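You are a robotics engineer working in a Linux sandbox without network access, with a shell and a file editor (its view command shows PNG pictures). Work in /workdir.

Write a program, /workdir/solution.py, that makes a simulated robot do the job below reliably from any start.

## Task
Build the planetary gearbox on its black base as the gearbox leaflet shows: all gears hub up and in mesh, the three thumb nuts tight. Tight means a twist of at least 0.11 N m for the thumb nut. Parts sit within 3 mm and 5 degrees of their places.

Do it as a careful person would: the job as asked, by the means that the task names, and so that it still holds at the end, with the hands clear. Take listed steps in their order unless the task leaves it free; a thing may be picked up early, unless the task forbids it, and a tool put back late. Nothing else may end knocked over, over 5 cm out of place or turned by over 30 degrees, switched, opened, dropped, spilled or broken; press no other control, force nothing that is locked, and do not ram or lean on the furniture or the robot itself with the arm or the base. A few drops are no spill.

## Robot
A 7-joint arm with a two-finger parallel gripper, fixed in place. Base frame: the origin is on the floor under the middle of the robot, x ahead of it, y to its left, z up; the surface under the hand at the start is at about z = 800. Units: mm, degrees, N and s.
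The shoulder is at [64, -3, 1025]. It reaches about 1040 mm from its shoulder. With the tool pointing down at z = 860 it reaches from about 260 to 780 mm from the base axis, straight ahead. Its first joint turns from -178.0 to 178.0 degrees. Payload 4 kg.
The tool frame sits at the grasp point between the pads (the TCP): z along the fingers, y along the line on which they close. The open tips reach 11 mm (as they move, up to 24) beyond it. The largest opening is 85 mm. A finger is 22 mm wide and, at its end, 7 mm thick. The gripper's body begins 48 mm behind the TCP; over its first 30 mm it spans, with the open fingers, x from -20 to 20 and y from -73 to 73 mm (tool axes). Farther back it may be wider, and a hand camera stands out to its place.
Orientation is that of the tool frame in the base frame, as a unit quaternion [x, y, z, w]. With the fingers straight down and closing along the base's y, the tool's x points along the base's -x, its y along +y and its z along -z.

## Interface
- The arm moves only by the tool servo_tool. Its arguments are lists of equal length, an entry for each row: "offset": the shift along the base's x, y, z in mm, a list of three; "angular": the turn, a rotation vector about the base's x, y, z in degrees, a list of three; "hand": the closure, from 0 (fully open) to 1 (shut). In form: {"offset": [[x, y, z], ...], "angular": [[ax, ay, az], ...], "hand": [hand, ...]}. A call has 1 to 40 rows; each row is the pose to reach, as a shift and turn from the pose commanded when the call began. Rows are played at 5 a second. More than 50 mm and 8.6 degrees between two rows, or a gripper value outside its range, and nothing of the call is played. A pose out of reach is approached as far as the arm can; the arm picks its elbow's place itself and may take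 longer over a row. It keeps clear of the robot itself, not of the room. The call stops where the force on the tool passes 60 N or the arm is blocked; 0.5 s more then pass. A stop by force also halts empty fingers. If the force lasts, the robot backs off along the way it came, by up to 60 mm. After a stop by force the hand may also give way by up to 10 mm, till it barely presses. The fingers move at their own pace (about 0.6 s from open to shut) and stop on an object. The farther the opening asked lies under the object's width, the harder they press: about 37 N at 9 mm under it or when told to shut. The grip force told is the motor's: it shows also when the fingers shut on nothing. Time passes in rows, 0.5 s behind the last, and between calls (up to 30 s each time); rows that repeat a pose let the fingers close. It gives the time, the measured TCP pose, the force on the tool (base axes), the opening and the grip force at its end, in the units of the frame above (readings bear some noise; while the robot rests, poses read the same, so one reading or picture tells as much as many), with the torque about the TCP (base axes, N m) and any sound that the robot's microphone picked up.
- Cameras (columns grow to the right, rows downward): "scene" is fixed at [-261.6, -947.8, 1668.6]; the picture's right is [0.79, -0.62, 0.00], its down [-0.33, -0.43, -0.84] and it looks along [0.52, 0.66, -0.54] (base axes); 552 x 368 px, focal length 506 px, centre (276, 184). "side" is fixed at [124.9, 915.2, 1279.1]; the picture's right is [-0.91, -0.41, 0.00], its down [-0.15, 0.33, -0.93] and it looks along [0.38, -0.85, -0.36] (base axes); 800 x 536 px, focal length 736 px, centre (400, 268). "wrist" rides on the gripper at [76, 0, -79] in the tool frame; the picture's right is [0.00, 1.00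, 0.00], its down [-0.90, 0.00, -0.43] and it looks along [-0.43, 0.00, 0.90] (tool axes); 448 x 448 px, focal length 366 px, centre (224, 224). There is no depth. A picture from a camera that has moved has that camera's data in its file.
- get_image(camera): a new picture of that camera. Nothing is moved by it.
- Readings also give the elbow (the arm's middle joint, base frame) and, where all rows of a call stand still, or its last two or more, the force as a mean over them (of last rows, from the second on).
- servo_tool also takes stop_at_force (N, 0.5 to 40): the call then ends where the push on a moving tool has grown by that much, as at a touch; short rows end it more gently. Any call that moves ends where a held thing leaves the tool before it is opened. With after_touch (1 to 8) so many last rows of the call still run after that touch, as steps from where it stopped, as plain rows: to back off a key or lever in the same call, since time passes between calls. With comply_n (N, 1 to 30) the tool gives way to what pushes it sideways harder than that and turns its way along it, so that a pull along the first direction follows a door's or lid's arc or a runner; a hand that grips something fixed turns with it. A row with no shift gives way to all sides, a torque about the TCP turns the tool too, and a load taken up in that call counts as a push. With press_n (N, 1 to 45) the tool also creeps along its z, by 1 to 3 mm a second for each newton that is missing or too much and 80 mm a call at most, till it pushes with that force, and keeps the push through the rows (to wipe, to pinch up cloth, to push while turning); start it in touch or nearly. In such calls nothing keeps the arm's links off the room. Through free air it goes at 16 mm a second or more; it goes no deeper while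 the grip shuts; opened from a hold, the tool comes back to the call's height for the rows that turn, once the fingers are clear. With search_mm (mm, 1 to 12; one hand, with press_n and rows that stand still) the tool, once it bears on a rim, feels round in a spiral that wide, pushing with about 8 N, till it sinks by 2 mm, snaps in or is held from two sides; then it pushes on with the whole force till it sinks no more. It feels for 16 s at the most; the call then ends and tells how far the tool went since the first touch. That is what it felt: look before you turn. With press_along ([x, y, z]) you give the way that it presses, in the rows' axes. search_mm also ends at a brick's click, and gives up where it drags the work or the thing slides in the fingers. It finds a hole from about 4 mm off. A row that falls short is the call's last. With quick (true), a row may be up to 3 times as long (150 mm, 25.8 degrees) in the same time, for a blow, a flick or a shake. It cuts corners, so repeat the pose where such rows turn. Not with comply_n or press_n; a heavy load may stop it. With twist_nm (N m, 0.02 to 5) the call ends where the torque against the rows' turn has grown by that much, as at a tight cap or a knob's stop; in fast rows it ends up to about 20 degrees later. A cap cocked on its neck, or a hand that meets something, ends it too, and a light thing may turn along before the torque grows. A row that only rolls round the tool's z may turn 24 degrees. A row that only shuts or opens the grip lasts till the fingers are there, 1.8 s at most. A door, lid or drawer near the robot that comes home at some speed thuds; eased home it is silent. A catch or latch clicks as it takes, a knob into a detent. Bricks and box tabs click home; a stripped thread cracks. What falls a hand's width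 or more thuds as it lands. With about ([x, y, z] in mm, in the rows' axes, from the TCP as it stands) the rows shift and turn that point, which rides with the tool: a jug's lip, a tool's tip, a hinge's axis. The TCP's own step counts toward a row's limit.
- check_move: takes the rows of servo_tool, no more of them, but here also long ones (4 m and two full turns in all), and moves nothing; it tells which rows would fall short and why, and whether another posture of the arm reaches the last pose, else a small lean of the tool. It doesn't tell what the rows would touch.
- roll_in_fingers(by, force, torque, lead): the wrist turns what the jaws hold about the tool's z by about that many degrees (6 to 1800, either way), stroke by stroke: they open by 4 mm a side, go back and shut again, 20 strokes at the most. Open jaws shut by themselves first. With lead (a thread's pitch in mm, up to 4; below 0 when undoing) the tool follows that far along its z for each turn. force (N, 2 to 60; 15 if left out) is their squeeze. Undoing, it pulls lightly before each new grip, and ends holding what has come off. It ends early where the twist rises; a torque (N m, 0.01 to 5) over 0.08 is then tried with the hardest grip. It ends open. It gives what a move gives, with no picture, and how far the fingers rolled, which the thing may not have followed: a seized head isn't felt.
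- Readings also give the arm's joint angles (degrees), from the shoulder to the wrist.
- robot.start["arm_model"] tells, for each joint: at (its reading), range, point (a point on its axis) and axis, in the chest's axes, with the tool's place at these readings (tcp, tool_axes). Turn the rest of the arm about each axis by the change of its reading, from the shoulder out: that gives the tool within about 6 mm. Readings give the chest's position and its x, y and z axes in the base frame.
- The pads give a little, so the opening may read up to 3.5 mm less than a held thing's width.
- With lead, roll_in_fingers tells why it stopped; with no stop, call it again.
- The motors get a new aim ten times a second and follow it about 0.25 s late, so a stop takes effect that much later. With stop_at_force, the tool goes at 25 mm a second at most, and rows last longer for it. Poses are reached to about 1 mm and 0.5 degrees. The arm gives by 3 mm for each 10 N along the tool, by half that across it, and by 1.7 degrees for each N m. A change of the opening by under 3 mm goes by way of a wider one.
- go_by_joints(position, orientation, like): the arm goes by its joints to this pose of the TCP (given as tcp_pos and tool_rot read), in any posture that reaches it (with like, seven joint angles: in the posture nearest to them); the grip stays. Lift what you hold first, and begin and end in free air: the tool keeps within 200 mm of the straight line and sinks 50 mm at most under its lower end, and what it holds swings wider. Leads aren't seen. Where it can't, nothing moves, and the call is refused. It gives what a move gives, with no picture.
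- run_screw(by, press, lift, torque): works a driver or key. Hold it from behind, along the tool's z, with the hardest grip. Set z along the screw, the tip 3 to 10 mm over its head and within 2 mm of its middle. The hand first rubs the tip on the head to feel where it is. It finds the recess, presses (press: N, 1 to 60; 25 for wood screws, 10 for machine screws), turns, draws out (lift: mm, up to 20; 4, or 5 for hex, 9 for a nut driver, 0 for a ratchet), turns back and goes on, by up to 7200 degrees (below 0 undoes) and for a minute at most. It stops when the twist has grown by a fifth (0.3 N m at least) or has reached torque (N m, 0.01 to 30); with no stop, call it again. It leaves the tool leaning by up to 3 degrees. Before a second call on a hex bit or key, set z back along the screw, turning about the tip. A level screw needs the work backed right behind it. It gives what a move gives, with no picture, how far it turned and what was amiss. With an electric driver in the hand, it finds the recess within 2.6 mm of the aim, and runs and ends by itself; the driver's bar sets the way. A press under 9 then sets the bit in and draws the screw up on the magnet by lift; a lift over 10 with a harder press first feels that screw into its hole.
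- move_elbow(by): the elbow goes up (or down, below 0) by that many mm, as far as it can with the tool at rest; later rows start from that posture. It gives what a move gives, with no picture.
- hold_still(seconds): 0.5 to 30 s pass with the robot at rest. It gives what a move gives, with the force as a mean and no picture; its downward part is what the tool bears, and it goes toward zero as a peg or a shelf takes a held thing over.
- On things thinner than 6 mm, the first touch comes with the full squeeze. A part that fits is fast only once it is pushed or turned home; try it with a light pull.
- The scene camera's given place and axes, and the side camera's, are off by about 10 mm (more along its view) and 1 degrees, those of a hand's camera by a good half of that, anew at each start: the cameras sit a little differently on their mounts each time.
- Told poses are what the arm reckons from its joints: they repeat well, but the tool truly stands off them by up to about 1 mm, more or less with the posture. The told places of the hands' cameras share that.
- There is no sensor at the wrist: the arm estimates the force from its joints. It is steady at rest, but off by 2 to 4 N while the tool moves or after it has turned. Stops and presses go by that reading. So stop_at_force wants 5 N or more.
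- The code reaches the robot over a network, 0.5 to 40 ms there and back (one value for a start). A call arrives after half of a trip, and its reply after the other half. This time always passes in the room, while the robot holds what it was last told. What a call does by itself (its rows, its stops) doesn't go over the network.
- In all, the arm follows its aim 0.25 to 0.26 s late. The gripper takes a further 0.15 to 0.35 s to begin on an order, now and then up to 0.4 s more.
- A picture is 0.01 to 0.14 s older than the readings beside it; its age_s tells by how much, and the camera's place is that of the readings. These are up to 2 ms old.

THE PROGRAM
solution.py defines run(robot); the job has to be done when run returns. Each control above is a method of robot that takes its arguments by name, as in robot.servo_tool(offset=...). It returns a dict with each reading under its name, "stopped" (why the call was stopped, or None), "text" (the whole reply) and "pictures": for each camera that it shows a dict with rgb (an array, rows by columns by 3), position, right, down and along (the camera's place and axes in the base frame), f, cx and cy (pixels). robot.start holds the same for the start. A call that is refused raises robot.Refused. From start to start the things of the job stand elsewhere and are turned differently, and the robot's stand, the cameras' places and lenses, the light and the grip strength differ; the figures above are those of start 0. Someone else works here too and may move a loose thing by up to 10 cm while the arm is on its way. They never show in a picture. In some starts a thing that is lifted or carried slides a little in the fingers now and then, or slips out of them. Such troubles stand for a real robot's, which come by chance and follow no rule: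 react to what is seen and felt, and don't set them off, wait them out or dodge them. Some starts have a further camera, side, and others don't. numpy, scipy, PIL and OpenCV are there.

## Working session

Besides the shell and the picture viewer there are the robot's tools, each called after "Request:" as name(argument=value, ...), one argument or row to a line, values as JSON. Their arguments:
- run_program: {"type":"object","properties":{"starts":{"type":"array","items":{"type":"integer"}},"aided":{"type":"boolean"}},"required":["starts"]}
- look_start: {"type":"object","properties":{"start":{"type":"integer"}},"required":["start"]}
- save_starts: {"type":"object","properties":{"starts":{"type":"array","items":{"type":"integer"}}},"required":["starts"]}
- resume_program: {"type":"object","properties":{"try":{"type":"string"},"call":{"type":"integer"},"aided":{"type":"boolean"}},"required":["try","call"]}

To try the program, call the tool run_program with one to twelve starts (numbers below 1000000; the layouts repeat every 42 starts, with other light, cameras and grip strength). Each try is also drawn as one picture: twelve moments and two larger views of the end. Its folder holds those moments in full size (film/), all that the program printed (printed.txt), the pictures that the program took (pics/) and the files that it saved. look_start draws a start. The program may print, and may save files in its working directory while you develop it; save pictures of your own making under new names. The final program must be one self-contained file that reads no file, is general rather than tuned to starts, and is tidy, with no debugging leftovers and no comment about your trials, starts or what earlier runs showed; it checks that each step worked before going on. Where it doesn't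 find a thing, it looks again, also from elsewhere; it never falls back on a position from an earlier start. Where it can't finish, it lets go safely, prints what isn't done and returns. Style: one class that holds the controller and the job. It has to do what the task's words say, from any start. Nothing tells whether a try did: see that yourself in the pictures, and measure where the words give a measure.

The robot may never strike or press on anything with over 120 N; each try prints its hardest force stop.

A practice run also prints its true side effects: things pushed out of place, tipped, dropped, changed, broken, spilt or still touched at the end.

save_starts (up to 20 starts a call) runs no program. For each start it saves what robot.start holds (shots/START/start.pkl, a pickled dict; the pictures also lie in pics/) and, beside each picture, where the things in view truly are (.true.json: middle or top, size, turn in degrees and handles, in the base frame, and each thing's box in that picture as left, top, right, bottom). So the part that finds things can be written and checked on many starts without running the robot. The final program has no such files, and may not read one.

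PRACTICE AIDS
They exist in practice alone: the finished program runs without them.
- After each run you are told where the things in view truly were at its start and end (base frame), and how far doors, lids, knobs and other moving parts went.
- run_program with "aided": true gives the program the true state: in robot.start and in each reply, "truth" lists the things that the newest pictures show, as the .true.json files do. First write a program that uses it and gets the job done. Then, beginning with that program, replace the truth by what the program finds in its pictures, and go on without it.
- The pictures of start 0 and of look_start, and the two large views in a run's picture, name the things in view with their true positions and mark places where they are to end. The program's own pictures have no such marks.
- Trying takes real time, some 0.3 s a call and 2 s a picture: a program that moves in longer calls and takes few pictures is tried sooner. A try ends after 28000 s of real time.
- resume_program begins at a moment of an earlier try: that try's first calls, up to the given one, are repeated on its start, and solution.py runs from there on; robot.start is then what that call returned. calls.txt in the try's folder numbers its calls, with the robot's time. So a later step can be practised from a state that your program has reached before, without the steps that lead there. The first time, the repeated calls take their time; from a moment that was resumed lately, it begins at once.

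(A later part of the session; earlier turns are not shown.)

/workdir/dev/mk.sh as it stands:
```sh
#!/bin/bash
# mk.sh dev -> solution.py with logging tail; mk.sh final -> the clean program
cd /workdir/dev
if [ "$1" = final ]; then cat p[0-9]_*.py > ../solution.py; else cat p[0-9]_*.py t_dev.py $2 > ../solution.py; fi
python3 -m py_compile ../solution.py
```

```bash
cd /workdir/dev; cat p3_model.py p4_bench.py
```

```text
# ---------------------------------------------------------------- the parts' shapes

def circle(radius, centre=(0.0, 0.0)):
    return radius * towards(np.arange(0, 360, 7.5))[:, :2] + np.asarray(centre)[:2]


def rectangle(near, far, side):
    return np.array([(near, -side), (far, -side), (far, side), (near, side)], float)


def repeated(corners, count):
    """An outline made of a few corners, repeated round the axis."""
    spins = np.exp(2j * np.pi * np.arange(count) / count)
    points = (spins[:, None] * np.array([complex(x, y) for x, y in corners])).ravel()
    return np.c_[points.real, points.imag]


def mirrored(half):
    return [(x, -y) for x, y in half] + half[::-1]


def filled(shape, points):
    index = np.clip(((points - shape.corner) / shape.cell).astype(int), 0, np.array(shape.voxels.shape) - 1)
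    return shape.voxels[index[..., 0], index[..., 1], index[..., 2]]


def solid(name, prisms, step, bevel=0.0, cell=0.4, **facts):
    """A part made of prisms (outline, bottom, top, solid or hollow), with points on its edges.

    `period` is the turn after which the part looks the same (0 if it is round). `rests` lists
    the tilts and heights of the middle at which it can lie. `bands` are the cylinders by which it
    can be held (diameter, height, lowest level for the fingers); it is fitted by the first.
    `usual` is the score of a good match to a picture.
    """
    radius = max(np.linalg.norm(outline, axis=1).max() for outline, *_ in prisms)
    height = max(top for _, _, top, is_solid in prisms if is_solid)
    shape = SimpleNamespace(name=name, radius=radius, height=height, middle=height / 2 * Z, cell=cell,
                            corner=np.array([-radius - 2, -radius - 2, -2]), **facts)
    width = int((2 * radius + 4) / shape.cell)
    levels = np.arange(-2, height + 2, shape.cell) + shape.cell / 2
    shape.voxels = np.zeros((width, width, len(levels)), bool)
    rims, walls = [], []
    for outline, bottom, top, is_solid in prisms:
        fine = np.zeros((3 * width, 3 * width), np.uint8)
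        cv2.fillPoly(fine, [((outline - shape.corner[:2]) * 3 / shape.cell).astype(np.int32)], 1)
        shape.voxels[(fine.T[1::3, 1::3, None] > 0) & (levels > bottom) & (levels < top)] = is_solid
        corners = np.c_[outline, np.zeros(len(outline))]
        sides = np.roll(corners, -1, axis=0) - corners
        normals = np.cross(unit(sides), Z) * (1 if is_solid else -1)
        ends = np.r_[0, np.cumsum(np.linalg.norm(sides, axis=1))]
        for run in np.arange(step / 2, ends[-1], step):
            k = np.searchsorted(ends, run) - 1
            point = corners[k] + unit(sides[k]) * (run - ends[k])
            rims += [(point + z * Z, unit(sides[k]), normals[k], up * Z) for z, up in ((bottom, -1), (top, 1))]
        walls += [(corner + z * Z, normals[k - 1], normals[k])
                  for k, corner in enumerate(corners) for z in np.arange(bottom + step / 2, top, step)]
    rims, walls = np.array(rims), np.reshape(walls, (-1, 3, 3))
    point, _, out, up = np.moveaxis(rims, 1, 0)
    out, up = 1.5 * cell * out, 1.5 * cell * up
    shape.rims = rims[filled(shape, point - out - up)
                      & ~filled(shape, point + out - up) & ~filled(shape, point + up - out)]
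    shape.rims[:, 0] += bevel * (shape.rims[:, 3] - shape.rims[:, 2])
    out = 1.5 * cell * unit(walls[:, 1] + walls[:, 2])
    shape.walls = walls[filled(shape, walls[:, 0] - out) & ~filled(shape, walls[:, 0] + out)]
    coarse = shape.voxels[::3, ::3, ::3]
    shape.skin = (np.argwhere(coarse & ~ndimage.binary_erosion(coarse)) * 3 + 0.5) * shape.cell + shape.corner
    return shape


TEETH = repeated(mirrored([(9.45, 1.55), (11.2, 1.6), (12.4, 1.25), (13.6, 0.45)]), 12)
INNER_TEETH = repeated(mirrored([(37.95, 2.3), (34.3, 0.4)]), 36)
SPOKES = repeated(mirrored([(3.0, 4.7), (39.0, 4.7)]), 3)
ARMS = repeated(mirrored([(5.6, 9.5)] + [(55 + x, y) for x, y, _ in 9.5 * towards(np.arange(90, 0, -20.0))]), 3)
ARM_HOLES = POST_CIRCLE * towards(np.array(POST_ANGLES))
GEAR_RESTS = ((0, 10), (22, 6), (34, 7), (62, 12), (90, 13), (125, 12), (180, 10))

PIN = solid("planet pin", [(circle(3.9), 0.6, 29.4, True)],
            step=0.8, bevel=0.45, count=3, colour="plain", usual=0.55, period=0,
            rests=((0, 15), (90, 4)), bands=((8, 23, 16), (8, 23, None)))
PLANET = solid("planet gear", [(TEETH, 0, 12, True), (circle(7.4), 12, 19.7, True), (circle(4), 0, 19.7, False)],
               step=1.2, count=3, colour="plain", usual=0.5, period=30,
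               rests=GEAR_RESTS, bands=((15.5, 17, 13), (27, 6, None)))
SUN = solid("sun gear", [(TEETH, 0, 12, True), (circle(8.6), 12, 20.7, True), (circle(4), 0, 20.7, False)],
            step=1.2, count=1, colour="brass", usual=0.42, period=30,
            rests=GEAR_RESTS, bands=((17.5, 17, 13), (27, 6, None)))
NUT = solid("thumb nut", [(circle(6.4), 0, 5.6, True), (circle(10.7), 5.6, 14.6, True), (circle(3), 0, 14.6, False)],
            step=1.0, count=3, colour="brass", usual=0.8, period=0,
            rests=((0, 7.3), (18, 8.5), (47, 10), (90, 11), (155, 5), (180, 7.3)), bands=((22, 10, 4), (22, 10, None)))
RING = solid("ring gear",
             [(circle(44.8), 0, 26.4, True), (circle(38), 12, 26.4, False), (INNER_TEETH, 0, 12, False),
              (SPOKES, 22, 26.4, True), (circle(10.7), 22, 37.6, True), (circle(6), 37.6, 66.8, True)],
             step=2.2, count=1, colour="red", usual=0.55, period=120,
             rests=((0, 34), (8, 31), (90, 45), (137, 31)), bands=((12, 56, 44), (12, 56, None)))
BRIDGE = solid("bearing bridge",
               [(ARMS, 0, 5.7, True), (circle(16.9), 0, 17.1, True), (circle(6), 0, 17.1, False)]
               + [(circle(3.2, hole), 0, 5.7, False) for hole in ARM_HOLES],
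               step=2.0, count=1, colour="blue", usual=0.8, period=120,
               rests=((0, 9), (8, 7)), bands=((34, 12, 7.5),))
PLATE = solid("base plate", [(rectangle(PLATE_FRONT, PLATE_BACK, PLATE_SIDE), 0, PLATE_THICKNESS, True)],
              step=2.5, cell=1.0, usual=0.6)
DARK_PRINT = rectangle(-137, -69.5, 36.6) - [0, 134.2]
LEAFLET = solid("leaflet", [(rectangle(-LEAFLET_LENGTH / 2, LEAFLET_LENGTH / 2, LEAFLET_WIDTH / 2), 0, 2, True),
                            (DARK_PRINT, 0, 2, False)],
                step=5.0, cell=1.0, usual=0.8)


# ---------------------------------------------------------------- matching shapes to pictures

def edge_field(image):
    """Edge directions as doubled angles (complex); a clear edge has a length near one."""
    smooth = cv2.GaussianBlur(np.sqrt(image + np.float32(8)), (0, 0), 0.8)
    slope = (cv2.Scharr(smooth, -1, 1, 0) + 1j * cv2.Scharr(smooth, -1, 0, 1)) / 32
    energy = (np.abs(slope) ** 2).sum(axis=2)
    return ((slope ** 2).sum(axis=2) / (energy + 0.01 + 5 * np.median(energy))).astype(np.complex64)


def visible_edges(shape, pose, view, most=None):
    """The edge points that the view shows: places, pixels and normals in the picture."""
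    eye = apply(inverse(pose), origin(view.camera))
    facing = np.einsum("nij,nj->ni", shape.walls[:, 1:], eye - shape.walls[:, 0])
    walls = shape.walls[facing[:, 0] * facing[:, 1] < 0]
    points = np.r_[shape.rims[:, 0], walls[:, 0]]
    along = np.r_[shape.rims[:, 1], np.tile(Z, (len(walls), 1))]
    out = unit(np.r_[shape.rims[:, 2] + shape.rims[:, 3], walls[:, 1] + walls[:, 2]])
    if most and len(points) > most:
        some = np.linspace(0, len(points) - 1, most).astype(int)
        points, along, out = points[some], along[some], out[some]
    steps = np.geomspace(1, np.hypot(2 * shape.radius, shape.height), 26)[:, None, None]
    seen = ~filled(shape, points + 1.4 * shape.cell * out + steps * unit(eye - points)).any(axis=0)
    seen &= np.abs((along * unit(eye - points)).sum(axis=1)) < 0.98
    points, along = apply(pose, points[seen]), along[seen] @ pose[:3, :3].T
    pixels = project(view, points)
    along = project(view, points + 0.1 * along) - pixels
    seen = unhidden(view, points)
    return points[seen], pixels[seen], unit(along[seen])[:, ::-1] * [1, -1]


def match_scores(shape, pose, views, offsets=np.zeros((1, 3)), most=None):
    """How well the shape's edges lie on the pictures' (1 is good), for each shift of the pose.

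    Every direction of edge counts alike, so that a long straight edge is no match.
    """
    total, count = np.zeros(len(offsets)), 0
    middle = apply(pose, shape.middle)
    for view in views:
        _, pixels, normals = visible_edges(shape, pose, view, most)
        flat = [1, view.field.shape[1]]
        moves = np.rint(project(view, middle + offsets) - project(view, middle)).astype(int) @ flat
        found = view.field.take(moves[:, None] + np.rint(pixels).astype(int) @ flat, mode="clip")
        wanted = (normals[:, 0] - 1j * normals[:, 1]) ** 2
        weights = 1 / (3 + (np.outer(wanted, wanted.conj()).real > 0.8).sum(axis=1))
        total += (found @ (wanted * weights).astype(np.complex64)).real
        count += weights.sum()
    return total / max(count, 2) / shape.usual


def edge_offsets(view, pixels, normals, span):
    """Distance along each normal to the likeliest edge within `span` pixels, and its weight."""
    steps = np.arange(-span - 1, span + 1.01, 0.25)
    profile = np.sqrt(np.maximum(sample(view.image, pixels[:, None] + normals[:, None] * steps[:, None],
                                        cv2.INTER_CUBIC), 0) + 8)
    slope = np.linalg.norm(profile[:, 6:] - profile[:, :-6], axis=2)
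    middle, before, after = slope[:, 1:-1], slope[:, :-2], slope[:, 2:]
    peaks = middle * (middle >= before) * (middle > after)
    best = (np.sqrt(peaks) * np.exp(-0.5 * (steps[4:-4] / span) ** 2)).argmax(axis=1)
    peak, before, after = (a[np.arange(len(best)), best] for a in (peaks, before, after))
    between = np.clip(0.5 * (after - before) / np.maximum(2 * peak - before - after, 1e-6), -0.5, 0.5)
    return steps[4:-4][best] + 0.25 * between, peak ** 2 / (peak ** 2 + 1.0)


def refine(shape, pose, views, slack=(20, 20, 20, 40, 40, 40), axes=np.eye(3), spans=(3, 2.5, 2, 1.5, 1.5)):
    """Moves the pose onto the pictures' edges; gives it with its score.

    `slack` is how far it may be expected to shift along and turn about the three `axes`.
    """
    moved = np.zeros(6)
    stiffness = np.diag(1 / np.square(slack))
    for span in spans:
        middle = apply(pose, shape.middle)
        rows, gaps, weights = [np.zeros((0, 6))], [[]], [[]]
        for view in views:
            points, pixels, normals = visible_edges(shape, pose, view)
            if len(points) == 0:
                continue
            gap, weight = edge_offsets(view, pixels, normals, span)
            per_mm = np.stack([((project(view, points + 0.1 * a) - pixels) * normals).sum(1) * 10 for a in axes.T], 1)
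            rows.append(np.c_[per_mm, np.radians(np.cross((points - middle) @ axes, per_mm))])
            gaps.append(gap)
            weights.append(weight)
        rows, gaps, weights = (np.concatenate(a) for a in (rows, gaps, weights))
        step = np.zeros(6)
        for _ in range(4):
            weighted = rows.T * (weights / (1 + ((gaps - rows @ step) / (0.35 * span)) ** 2))
            step = np.linalg.solve(weighted @ rows + stiffness, weighted @ gaps - stiffness @ moved)
        moved += step
        pose = placed(turn(axes @ step[3:]) @ pose, shape.middle, middle + axes @ step[:3])
    return pose, float(match_scores(shape, pose, views)[0])


def level_grid(reach, step):
    x, y = np.meshgrid(*[np.arange(-reach, reach + 0.01, step)] * 2)
    return np.c_[x.ravel(), y.ravel(), np.zeros(x.size)]


def attitudes(shape, tilt):
    """Turns that cover all the ways in which the shape can lie at this tilt."""
    spins = np.arange(0, shape.period, 6.0 if shape.period == 30 else 4.0) if shape.period else [0]
    headings = np.linspace(0, 360, int(np.ceil(24 * np.sqrt(abs(np.sin(np.radians(tilt)))) + 0.01)), endpoint=False)
    return [turn(towards(heading) * tilt) @ turn(Z * spin) for heading in headings for spin in spins]


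# ---------------------------------------------------------------- the bench
# A map has one cell for each mm of the base's frame, rows along x and columns along y.

MAP_CORNER, MAP_SIZE = np.array([-330, -660]), (800, 1320)
MAP_X, MAP_Y = (cells + corner for cells, corner in zip(np.ogrid[:MAP_SIZE[0], :MAP_SIZE[1]], MAP_CORNER))
PLATE_AREA = (MAP_X > PLATE_FRONT - 1) & (MAP_X < PLATE_BACK + 1) & (np.abs(MAP_Y) < PLATE_SIDE + 1)


def map_cells(base, points):
    cells = np.rint(apply(inverse(base), points)[..., :2]).astype(int) - MAP_CORNER
    return tuple(np.moveaxis(np.clip(cells, 0, np.array(MAP_SIZE) - 1), -1, 0))


def map_points(base, rows, columns, height):
    return apply(base, np.stack(np.broadcast_arrays(rows + MAP_CORNER[0], columns + MAP_CORNER[1],
                                                    height - base[2, 3]), axis=-1))


def grown(heights, margin):
    return cv2.dilate(heights, cv2.getStructuringElement(cv2.MORPH_ELLIPSE, (2 * margin + 1,) * 2))


def behind_plate(eye, base, points):
    local, eye = apply(inverse(base), points), apply(inverse(base), eye)
    hidden = np.zeros(local.shape[:-1], bool)
    for level in (0, -PLATE_THICKNESS):
        x, y, _ = np.moveaxis(local + (eye - local) * (level - local[..., 2:]) / (eye[2] - local[..., 2:]), -1, 0)
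        hidden |= (x > PLATE_FRONT - 2) & (x < PLATE_BACK + 2) & (np.abs(y) < PLATE_SIDE + 2)
    return hidden & (local[..., 2] < -PLATE_THICKNESS)


def in_sight(view, base, points):
    """Which points the view shows, hidden by neither a finger nor the base's plate."""
    return unhidden(view, points) & ~behind_plate(origin(view.camera), base, points)


def mosaic(base, views, layers, height, favour_overhead=4):
    """A map of the mean of the views' layers, as they lie on a level plane."""
    points = map_points(base, *(np.mgrid[:MAP_SIZE[0]:2, :MAP_SIZE[1]:2] + 0.5), height)
    total, weights = 0, 1e-30
    for view, layer in zip(views, layers):
        weight = in_sight(view, base, points) * unit(origin(view.camera) - points)[..., 2] ** favour_overhead
        total = total + np.atleast_3d(sample(layer, project(view, points))) * weight[..., None]
        weights = weights + weight[..., None]
    return cv2.resize((total / weights).astype(np.float32), MAP_SIZE[::-1])


def specks(image):
    """Contrast of all that is small in every direction; long edges and plain surfaces have none."""
    grey = cv2.pyrDown(np.sqrt(image.mean(axis=2, dtype=np.float32) + 8))
    ends = np.rint(14 * towards(np.arange(0, 180, 10.0))[:, :2]).astype(int)
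    lines = [cv2.line(np.zeros((29, 29), np.uint8), (14 - end).tolist(), (14 + end).tolist(), 1) for end in ends]
    without_dark = np.min([cv2.morphologyEx(grey, cv2.MORPH_CLOSE, line) for line in lines], axis=0)
    without_bright = np.max([cv2.morphologyEx(grey, cv2.MORPH_OPEN, line) for line in lines], axis=0)
    return cv2.pyrUp(np.clip(without_dark - without_bright - 0.15, 0, 1.5))


def colour_mask(view, colour):
    """Where a picture has the colour; plain steel is told by its contrast alone."""
    red, green, blue = np.moveaxis(view.image.astype(np.float32), -1, 0)
    if colour == "red":
        return red > 1.9 * green + 10
    if colour == "blue":
        return (blue > 1.7 * red + 10) & (green > 0.3 * blue + 0.6 * red)
    if colour == "brass":
        return brassiness(view.image) > 0.33
    return specks(view.image)


def raised_points(views):
    """Points of printed or textured things, from features that neighbouring views share."""
    sift = cv2.SIFT_create(700, contrastThreshold=0.02)
    features = [sift.detectAndCompute(v.image.mean(axis=2).astype(np.uint8), v.clear.astype(np.uint8)) for v in views]
    points = [np.zeros((0, 3))]
    for (a, (keys_a, codes_a)), (b, (keys_b, codes_b)) in itertools.combinations(zip(views, features), 2):
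        if min(len(keys_a), len(keys_b)) < 5 or not 60 < np.linalg.norm(origin(a.camera) - origin(b.camera)) < 260:
            continue
        matches = cv2.BFMatcher(cv2.NORM_L2, True).match(codes_a, codes_b)
        pixels = np.array([(keys_a[m.queryIdx].pt, keys_b[m.trainIdx].pt) for m in matches])
        found = cv2.triangulatePoints(inverse(a.camera)[:3], inverse(b.camera)[:3],
                                      ((pixels[:, 0] - a.centre) / a.f).T, ((pixels[:, 1] - b.centre) / b.f).T)
        found = (found[:3] / found[3]).T
        points.append(found[np.linalg.norm(project(a, found) - pixels[:, 0], axis=1) < 1.2])
    return np.concatenate(points)


def find_leaflet(base, views):
    """Pose of the leaning leaflet's middle, or None: a plane through its print, then its outline."""
    points = apply(inverse(base), raised_points(views)) + PLATE_HEIGHT * Z
    points = points[(points[:, 2] > 8) & (points[:, 2] < 270) & (points[:, 0] > PLATE_BACK + 20)]
    if len(points) < 10:
        return None
    votes = []
    for skew in np.arange(-25, 25, 0.5):
        feet = points @ towards(skew) - points[:, 2] / np.tan(np.radians(LEAFLET_LEAN))
        counts = (np.abs(feet - feet[:, None]) < 2.5).sum(axis=1)
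        votes.append((counts.max(), skew, feet[counts.argmax()]))
    _, skew, foot = max(votes)
    pose = base @ turn(Z * skew) @ shift([foot, 0, -PLATE_HEIGHT]) @ turn(-Y * LEAFLET_LEAN)
    poses = [pose @ shift([LEAFLET_LENGTH / 2 + 5, y, -2]) for y in range(-360, 361, 2)]
    pose = max(poses, key=lambda p: match_scores(LEAFLET, p, views[-7:], most=120)[0])
    pose, score = refine(LEAFLET, pose, views, slack=(5, 5, 2, 0.5, 0.5, 1))
    return pose if score > LIKELY else None


def boxes_round(mask, smallest):
    """The mask's larger patches, each filled out to the rectangle round it."""
    mask = cv2.morphologyEx(mask.astype(np.uint8), cv2.MORPH_OPEN, np.ones((5, 5)))
    boxes = np.zeros(MAP_SIZE, np.uint8)
    for outline in cv2.findContours(mask, cv2.RETR_EXTERNAL, cv2.CHAIN_APPROX_SIMPLE)[0]:
        if cv2.contourArea(outline) > smallest:
            cv2.fillConvexPoly(boxes, np.rint(cv2.boxPoints(cv2.minAreaRect(outline))).astype(np.int32), 1)
    return boxes > 0


def chart_bench(base, views):
    """Map of the heights of all but the loose parts, and of where on the bench a part can lie."""
    bench = base[2, 3] - PLATE_HEIGHT
    leaflet_pose = find_leaflet(base, views)
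    if leaflet_pose is None:
        return None
    leaflet = np.zeros(MAP_SIZE, np.float32)
    face = apply(leaflet_pose, LEAFLET.skin)
    leaflet[map_cells(base, face)] = np.maximum(face[:, 2] - bench, RACK + 2)
    leaflet = grown(leaflet, 3)
    low, high = (mosaic(base, views, [v.image for v in views], bench + level, 30) for level in (BOARD, RACK))
    light = low.mean(axis=2)
    bright = light > 0.72 * np.median(light[light > 1])
    front = np.argmax(bright.sum(axis=1) > 0.6 * np.maximum((light > 1).sum(axis=1), 500))
    top = (light > 1) & (leaflet == 0)
    top[:front + 4] = False
    blue_low, blue_high = ((m[..., 2] - m[..., 0]) / (m[..., 2] + m[..., 0] + 1) for m in (low, high))
    bare = np.median(blue_low[top & bright])
    limit = (bare + np.median(blue_low[top & bright & (blue_low > bare + 0.05)])) / 2
    boards = boxes_round(top & bright & (blue_low > limit), 9000)
    rack = boxes_round(ndimage.binary_erosion(boards, iterations=7) & (blue_high < limit)
                       & (high.mean(axis=2) > np.median(light[boards])), 1500)
    bins = boxes_round((low[..., 2] > 2.2 * low[..., 1] + 15) & (leaflet == 0), 700)

    uncharted = (MAP_X > 300) | (MAP_Y < -540) | (MAP_Y > 580)
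    patches = [(boards, BOARD), (rack, RACK), (bins, 80), (PLATE_AREA, PLATE_HEIGHT), (uncharted, 100),
               (np.hypot(MAP_X, MAP_Y) < 4.5, PLATE_HEIGHT + SHAFT_TOP)]
    patches += [(np.hypot(MAP_X - post[0], MAP_Y - post[1]) < radius, PLATE_HEIGHT + height)
                for post in ARM_HOLES for radius, height in ((6.5, SHOULDER), (3.5, STUD_TOP))]
    heights = leaflet
    for mask, height in patches:
        heights[mask] = np.maximum(heights[mask], height)
    return heights + np.float32(bench), top & (grown(heights, 3) <= RACK)


def likely_places(base, views, shape, allowed, floors):
    """Points, best first, where the pictures show something of the shape's colour and size."""
    heights = floors + (20 if shape is RING else 7)
    evidence = mosaic(base, views, [colour_mask(view, shape.colour) for view in views], heights[::2, ::2])
    evidence = cv2.GaussianBlur(evidence * allowed, (0, 0), shape.radius * (0.8 if shape is RING or shape is PIN else 0.45))
    peaks = (evidence == cv2.dilate(evidence, np.ones((15, 15)))) & (evidence > (0.04 if shape is PIN else 0.12))
    rows, columns = np.nonzero(peaks)
    order = np.argsort(-evidence[rows, columns])[:45 if shape is PIN else 16]
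    return map_points(base, rows[order], columns[order], heights[rows, columns][order])


def best_pose(shape, views, point, floors, reach, rests):
    """The best matching pose near a point, among these ways of resting on these floors."""
    step = np.linalg.norm(origin(views[0].camera) - point) / views[0].f * 1.2
    offsets = np.concatenate([level_grid(reach, step) + (floor - floors[0]) * Z for floor in floors])
    trials = []
    for tilt, height in rests:
        ranked = []
        for attitude in attitudes(shape, tilt):
            pose = placed(attitude, shape.middle, np.r_[point[:2], floors[0] + height])
            scores = match_scores(shape, pose, views[:3], offsets, 160)
            ranked.append((scores.max(), shift(offsets[scores.argmax()]) @ pose))
        trials += sorted(ranked, key=lambda trial: -trial[0])[:3]
    slack = (9, 9, 0.5, 1, 1, 20) if shape is PIN else (9, 9, 2, 9, 9, 20)
    return max((refine(shape, pose, views, slack) for _, pose in trials), key=lambda fit: fit[1])


# ---------------------------------------------------------------- ways to hold a part

def middle_of(part):
    return apply(part.pose, part.shape.middle)


def touches(part, point, margin):
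    """Whether, seen from above, the point lies on the part or within the margin of it."""
    return np.linalg.norm((apply(part.pose, part.shape.skin) - point)[:, :2], axis=1).min() < margin + 2


def holds(part, band, pitches):
    """Tool poses in the part's frame that close across its axis, each with its pitch and a penalty."""
    width, height, lowest = band
    tip, fingers = finger_reach(width - 2), finger_points(width + 2)
    uphill = bearing(part.pose[2, :3])
    for pitch in pitches:
        sine, cosine = np.sin(np.radians(pitch)), np.cos(np.radians(pitch))
        if lowest is None:
            places = [(0, 6), (0, 3)] + [(side * aside, depth) for side in (-1, 1)
                                         for aside, depth in ((3, 4), (6, 3.5), (8.6, 2.2))]
        elif abs(pitch) <= 30:
            aside = np.clip(pitch / 4, -5, 5)
            places = [(aside, (height - lowest - (11 - abs(aside)) * abs(sine)) / cosine)]
        else:
            continue
        for aside, depth in places:
            hold = placed(turn(Y * pitch) @ turn(X * 180), [aside, 0, tip - depth], height * Z)
            if not filled(part.shape, apply(hold, fingers)).any():
                penalty = abs(aside) + 3 * max(0, 4 - depth) + 5 * (lowest is None)
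                yield from ((turn(Z * (uphill + spin)) @ hold, pitch, penalty) for spin in range(0, 360, 15))


def set_down_attitudes(hold, tilt):
    """Turns of a part that leave it at this tilt with the fingers closing level."""
    tips = [turn(hold[:3, 1] * angle) for angle in {tilt, -tilt}]
    return [turn(Z * heading) @ tip for heading in range(0, 360, 20) for tip in tips]


def centred(grip):
    """A part's pose in the tool frame once the pads have closed on it."""
    axis = axis_of(grip)
    return placed(swing(axis, unit(axis * [1, 0, 1])) @ grip, 12 * Z, apply(grip, 12 * Z) * [1, 0, 1])
```

```bash
cd /workdir/dev; cat t_dev.py t_quick.py data.py common.py ed.py; grep -n "self.column" p*_*.py
```

```text
import time, pickle, traceback, resource
np.set_printoptions(precision=2,suppress=True,linewidth=200)
cv2.setNumThreads(1)
def ps(p): return f"{origin(p)} tilt {tilt_of(p):.1f} spin {spin_of(p):.1f}"
class Spy:
    def __init__(s,robot): s.r=robot; s.n=0; s.start=robot.start; s.Refused=robot.Refused; s.d=None; s.truth=[]
    def __getattr__(s,name):
        def call(**k):
            r=getattr(s.r,name)(**k); s.n+=1
            if name!='get_image' and 'tcp_pos' in r:
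                o={a:b for a,b in k.items() if a not in('offset','angular','hand')}
                if 'offset' in k: o=f"{len(k['offset'])}r {np.array(k['offset'][-1])} {np.array(k['angular'][-1]).round(1)} {o or ''}"
                extra={a:b for a,b in r.items() if not a.startswith('stopped') and a not in('mean force','stopped','text','clock','tcp_pos','tool_rot','force','wrist_torque','gripper_width','grip_force','joint angles','elbow',"joints allow a turn about the tool's z of",'chest position','chest axes','truth','pictures')}
                open('log.txt','a').write(f"   #{s.n} {r['clock']} {name[:5]} {o} -> {r['tcp_pos']} F{r['force']} T{r['wrist_torque']} w{r['gripper_width']}/{r['grip_force']} q{np.round(r['joint angles']).astype(int).tolist()} {(r['stopped'] or '').replace('the force on the tool changed by as much as was asked; the commanded pose now lies on the row','TOUCH').replace(chr(39)+'s line, as far along as the tool got','')} {extra or ''}\n")
            if r.get('truth'): s.truth=r['truth']
            return r
        return call
class Dev(GearboxBuilder):
    tag='base'; nv=0
    def note(self,*a): open('log.txt','a').write(f"@{self.robot.n} v{self.nv-1} "+' '.join(f'{x:.2f}' if isinstance(x,(float,np.floating)) else str(x) for x in a)+'\n')
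    def recognise(self,*a,**k):
        self.last=super().recognise(*a,**k); return self.last
    def look(self):
        v=super().look(); h=self.held
        pickle.dump(dict(truth=self.robot.truth,tag=self.tag,n=self.robot.n,png=cv2.imencode('.png',v.image)[1],told=v.told,tool=v.tool,opening=v.opening,f=v.f,centre=v.centre,base=self.base,err=self.mount_error,mount=self.mount,
            held=h and (h.shape.name,h.grip),parts=[(p.shape.name,p.pose) for p in self.loose],fitted=[(p.shape.name,p.pose) for p in self.fitted]),open('V.pkl','ab'))
        v.index=self.nv; self.nv+=1
        return v
def trace(name,show):
    f=getattr(GearboxBuilder,name,None)
    if f is None: return
    def g(self,*a,**k):
        old=self.tag; self.tag=name; before=self.held and self.held.grip
        r=f(self,*a,**k); self.tag=old
        try: self.note(name.upper(),*show(self,r,before,*a))
        except Exception as e: self.note(name.upper(),r,'(log error)',e)
        return r
    setattr(Dev,name,g)
trace('find_base',lambda s,r,b:(ps(s.base),origin(s.mount_error),turn_vector(s.mount_error)))
trace('survey',lambda s,r,b,*a:[f"\n      {p.shape.name} {middle_of(p).round(0)} t{tilt_of(p.pose):.0f} s{p.score:.2f}" for p in s.loose])
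trace('inspect',lambda s,r,b,p,sh:(r,sh.name,middle_of(s.last),'tilt',tilt_of(s.last.pose),'score',s.last.score,'was',p.score))
trace('pick',lambda s,r,b,p,g:(r,p.shape.name,middle_of(p),'pitch',180-tilt_of(g.hold),'roll',s.roll_of(s.tool),'gap',g.gap,'w',s.opening,s.reading['grip_force']))
trace('check_grip',lambda s,r,b,*a:(s.held.shape.name,origin(s.held.grip)-origin(b),turn_vector(s.held.grip@inverse(b)),s.held.score))
trace('plan_move',lambda s,r,b,p:(ps(r[1]@r[0].hold),'part',ps(r[1])))
for n in ('fit','set_down','empty_hand','insert','start_thread','tighten','lower','roll_nut'): trace(n,lambda s,r,b,*a:(r,))
trace('confirm',lambda s,r,b,p,seat:(r,p.shape.name,p.score))
trace('follow_base',lambda s,r,b:(ps(s.base),))
trace('read_teeth',lambda s,r,b:([round(spin_of(inverse(s.base)@g.pose)%30,1) for g in s.fitted[3:]],))
def run(robot):
    t=time.time(); d=Dev(Spy(robot))
    try: d.run()
    except Exception: print(traceback.format_exc()[-600:]); d.note(traceback.format_exc())
    print('fitted',len(d.fitted),'real',round(time.time()-t),'cpu',round(time.process_time()),'MB',resource.getrusage(0).ru_maxrss//1000)

Dev.tighten=lambda self,seat: True
_c=Dev.confirm
Dev.confirm=lambda self,part,seat: _c(self,part,shift(5.6*Z)@seat if part.shape is NUT else seat)
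import sys,glob,pickle,os
from common import *
src=''.join(open(f).read() for f in sorted(glob.glob('/workdir/dev/p[0-9]_*.py')))
open('/workdir/dev/main.py','w').write(src)
from main import *
class Fake:
    def __init__(s,n): s.start=start(n%42)
    def get_image(s,camera): return {'pictures':{'wrist':s.p}}
def mkview(g,e):
    t=e['told']; g.robot.p=dict(rgb=cv2.imdecode(e['png'],1),position=t[:3,3],right=t[:3,0],down=t[:3,1],along=t[:3,2],f=e['f'],cx=224,cy=224)
    g.reading=dict(tcp_pos=e['tool'][:3,3],tool_rot=Rotation.from_matrix(e['tool'][:3,:3]).as_quat(),gripper_width=e['opening'])
    v=g.look(); v.tag=e['tag']; return v
def load(n):
    D=pickle.load(open(sorted(glob.glob(f'/workdir/runs/*_start{n}/D.pkl'))[0],'rb'))
    g=GearboxBuilder(Fake(n)); g.base=D['base']; g.mount_error=D['err']; g.mount=D['mount']; g.bench=g.base[2,3]-PLATE_HEIGHT
    return g,[mkview(g,e) for e in D['log']],D['truth']
SETS=[0,1,2,5,11,13,15,26,29,33,40]
def overlay(shape,pose,v,size=300,half=None,gain=1.2,draw=True):
    c=apply(pose,shape.middle); u=project(v,c); half=half or max(shape.radius,shape.height/2)*1.5
    s=size/(2*half*v.f/np.linalg.norm(c-origin(v.camera)))
    M=np.array([[s,0,size/2-s*u[0]],[0,s,size/2-s*u[1]]])
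    im=np.clip(cv2.warpAffine(v.image,M,(size,size),flags=cv2.INTER_CUBIC)*gain,0,255).astype(np.uint8)
    if draw:
        for p in visible_edges(shape,pose,v)[1]: cv2.circle(im,tuple(np.rint((M@np.r_[p,1])*16).astype(int).tolist()),12,(0,255,0),-1,cv2.LINE_AA,4)
    return im
BY={s.name:s for s in (PIN,SUN,PLANET,RING,BRIDGE,NUT)}
def load0():
    P=pickle.load(open('/workdir/runs/005_start0/P.pkl','rb')); g=GearboxBuilder(Fake(0)); x=np.load('/workdir/dev/x0.npy')[5:]; g.mount_error=shift(x[:3])@turn(x[3:]); V=[]
    for p in P:
        g.robot.p=p[1]; g.reading={'tcp_pos':p[2],'tool_rot':p[3],'gripper_width':p[4]}; V.append(g.look())
    return g,V
def brute(shape,c,views,tilts,reach=3):
    G=level_grid(reach,.7); H=[]
    for t in tilts:
        for a in attitudes(shape,t):
            p=placed(a,shape.middle,np.array(c,float)); s=match_scores(shape,p,views,G,200); H.append((s.max(),shift(G[s.argmax()])@p))
    H.sort(key=lambda h:-h[0])
    return max((refine(shape,p,views) for _,p in H[:4]),key=lambda r:r[1])
def loadrun(name):
    d=sorted(glob.glob(f'/workdir/runs/{name}'))[-1]; n=int(d.split('start')[-1]); E=[]
    with open(d+'/V.pkl','rb') as f:
        while True:
            try: E.append(pickle.load(f))
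            except EOFError: break
    g=GearboxBuilder(Fake(n)); e=E[-1]; g.base=e['base']; g.mount_error=e['err']; g.mount=e['mount']
    if g.base is not None: g.bench=g.base[2,3]-PLATE_HEIGHT
    return g,E
import pickle, json, glob, numpy as np
def truth(s):
    out=[]
    for f in sorted(glob.glob(f'/workdir/shots/{s}/pics/*.true.json')):
        for t in json.load(open(f))['things']:
            if not any(o['name']==t['name'] and o['centre']==t['centre'] for o in out): out.append(t)
    return out
def start(s): return pickle.load(open(f'/workdir/shots/{s}/start.pkl','rb'))
import cv2
def sheet(ims,cols,path='/tmp/a.png',scale=1,labels=None):
    ims=[np.ascontiguousarray(cv2.resize(np.ascontiguousarray(i),None,fx=scale,fy=scale,interpolation=cv2.INTER_CUBIC if scale>1 else cv2.INTER_AREA)) for i in ims]
    h=max(i.shape[0] for i in ims); w=max(i.shape[1] for i in ims)
    out=np.zeros((h*(-(-len(ims)//cols)),w*cols,3),np.uint8)
    for k,i in enumerate(ims):
        if i.ndim==2: i=np.dstack([i]*3)
        if labels: cv2.putText(i,str(labels[k]),(3,14),0,0.45,(0,255,0),1)
        out[k//cols*h:k//cols*h+i.shape[0],k%cols*w:k%cols*w+i.shape[1]]=i
    cv2.imwrite(path,out[:,:,::-1])
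class F:
    def __init__(s,p): s.p='/workdir/dev/'+p; s.t=open(s.p).read()
    def __enter__(s): return s
    def __call__(s,a,b):
        assert s.t.count(a)==1,(s.t.count(a),a); s.t=s.t.replace(a,b)
    def between(s,a,b,new):
        i=s.t.index(a); j=s.t.index(b,i+1) if b else len(s.t); s.t=s.t[:i]+new+s.t[j:]
    def __exit__(s,t,*a):
        if t is None: open(s.p,'w').write(s.t)
p7_handle.py:27:        beyond = np.maximum(np.abs(np.linalg.norm((points - self.column)[:, :2], axis=1) - 520) - 60, 0)
```

```bash
cd /workdir/dev; sed -i 's/self.column/self.shoulder/' p7_handle.py
cat > lint.py <<'E'
import ast,builtins,sys,symtable
src=open(sys.argv[1] if len(sys.argv)>1 else '/workdir/solution.py').read(); t=ast.parse(src)
top=symtable.symtable(src,'s','exec'); G={s.get_name() for s in top.get_symbols() if s.is_assigned() or s.is_imported() or s.is_namespace()}|set(dir(builtins))
used=set()
def walk(tb):
    for s in tb.get_symbols():
        if s.is_global() and s.is_referenced():
            used.add(s.get_name())
            if s.get_name() not in G: print('undefined',s.get_name(),'in',tb.get_name())
        if tb.get_type()=='function' and s.is_local() and not s.is_referenced() and s.get_name() not in('_','self','.0') and not any(s.get_name() in sub(c) for c in tb.get_children()): print('unused local',s.get_name(),'in',tb.get_name())
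    for c in tb.get_children(): walk(c)
def sub(tb): return set(tb.get_identifiers()).union(*[sub(c) for c in tb.get_children()])
walk(top)
print('unused globals',G-used-set(dir(builtins))-{s.get_name() for s in top.get_symbols() if s.is_referenced()})
c=[n for n in t.body if isinstance(n,ast.ClassDef)][0]
D={n.name for n in c.body if isinstance(n,ast.FunctionDef)}; U=set()
for n in ast.walk(c):
    if isinstance(n,ast.Attribute) and isinstance(n.value,ast.Name) and n.value.id=='self': (D if isinstance(n.ctx,ast.Store) else U).add(n.attr)
print('undefined attrs',U-D,'unused',D-U)
print('long',[(i+1,len(l)) for i,l in enumerate(src.split('\n')) if len(l)>120][:30])
E
./mk.sh final; python3 lint.py; ./mk.sh dev t_quick.py
```

```text
unused local speed in paced
unused local levels in finger_blocks
unused local side in finger_blocks
unused local weights in finger_points
unused local b in finger_points
unused local c in finger_points
unused local corners in plate_lightness
unused local normals in solid
unused local spins in attitudes
unused local grey in specks
unused local sift in raised_points
unused local reach in best_pose
unused local step in best_pose
unused local hold in set_down_attitudes
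unused local tips in set_down_attitudes
unused local without in chart_obstacles
unused local heights in chart_obstacles
unused local on_way in travel
unused local error in misfit
unused local bushes in misfit
unused local shape in fitted_of
unused local rim in best_views
unused local stagger in survey
unused local part in forget
unused local rocking in insert
unused local pivot in start_thread
unused local seat in tighten
unused local rolled in tighten
unused local place in fit
unused globals {'run', '_'}
undefined attrs set() unused {'run', '__init__'}
long [(634, 124), (1051, 121)]
```

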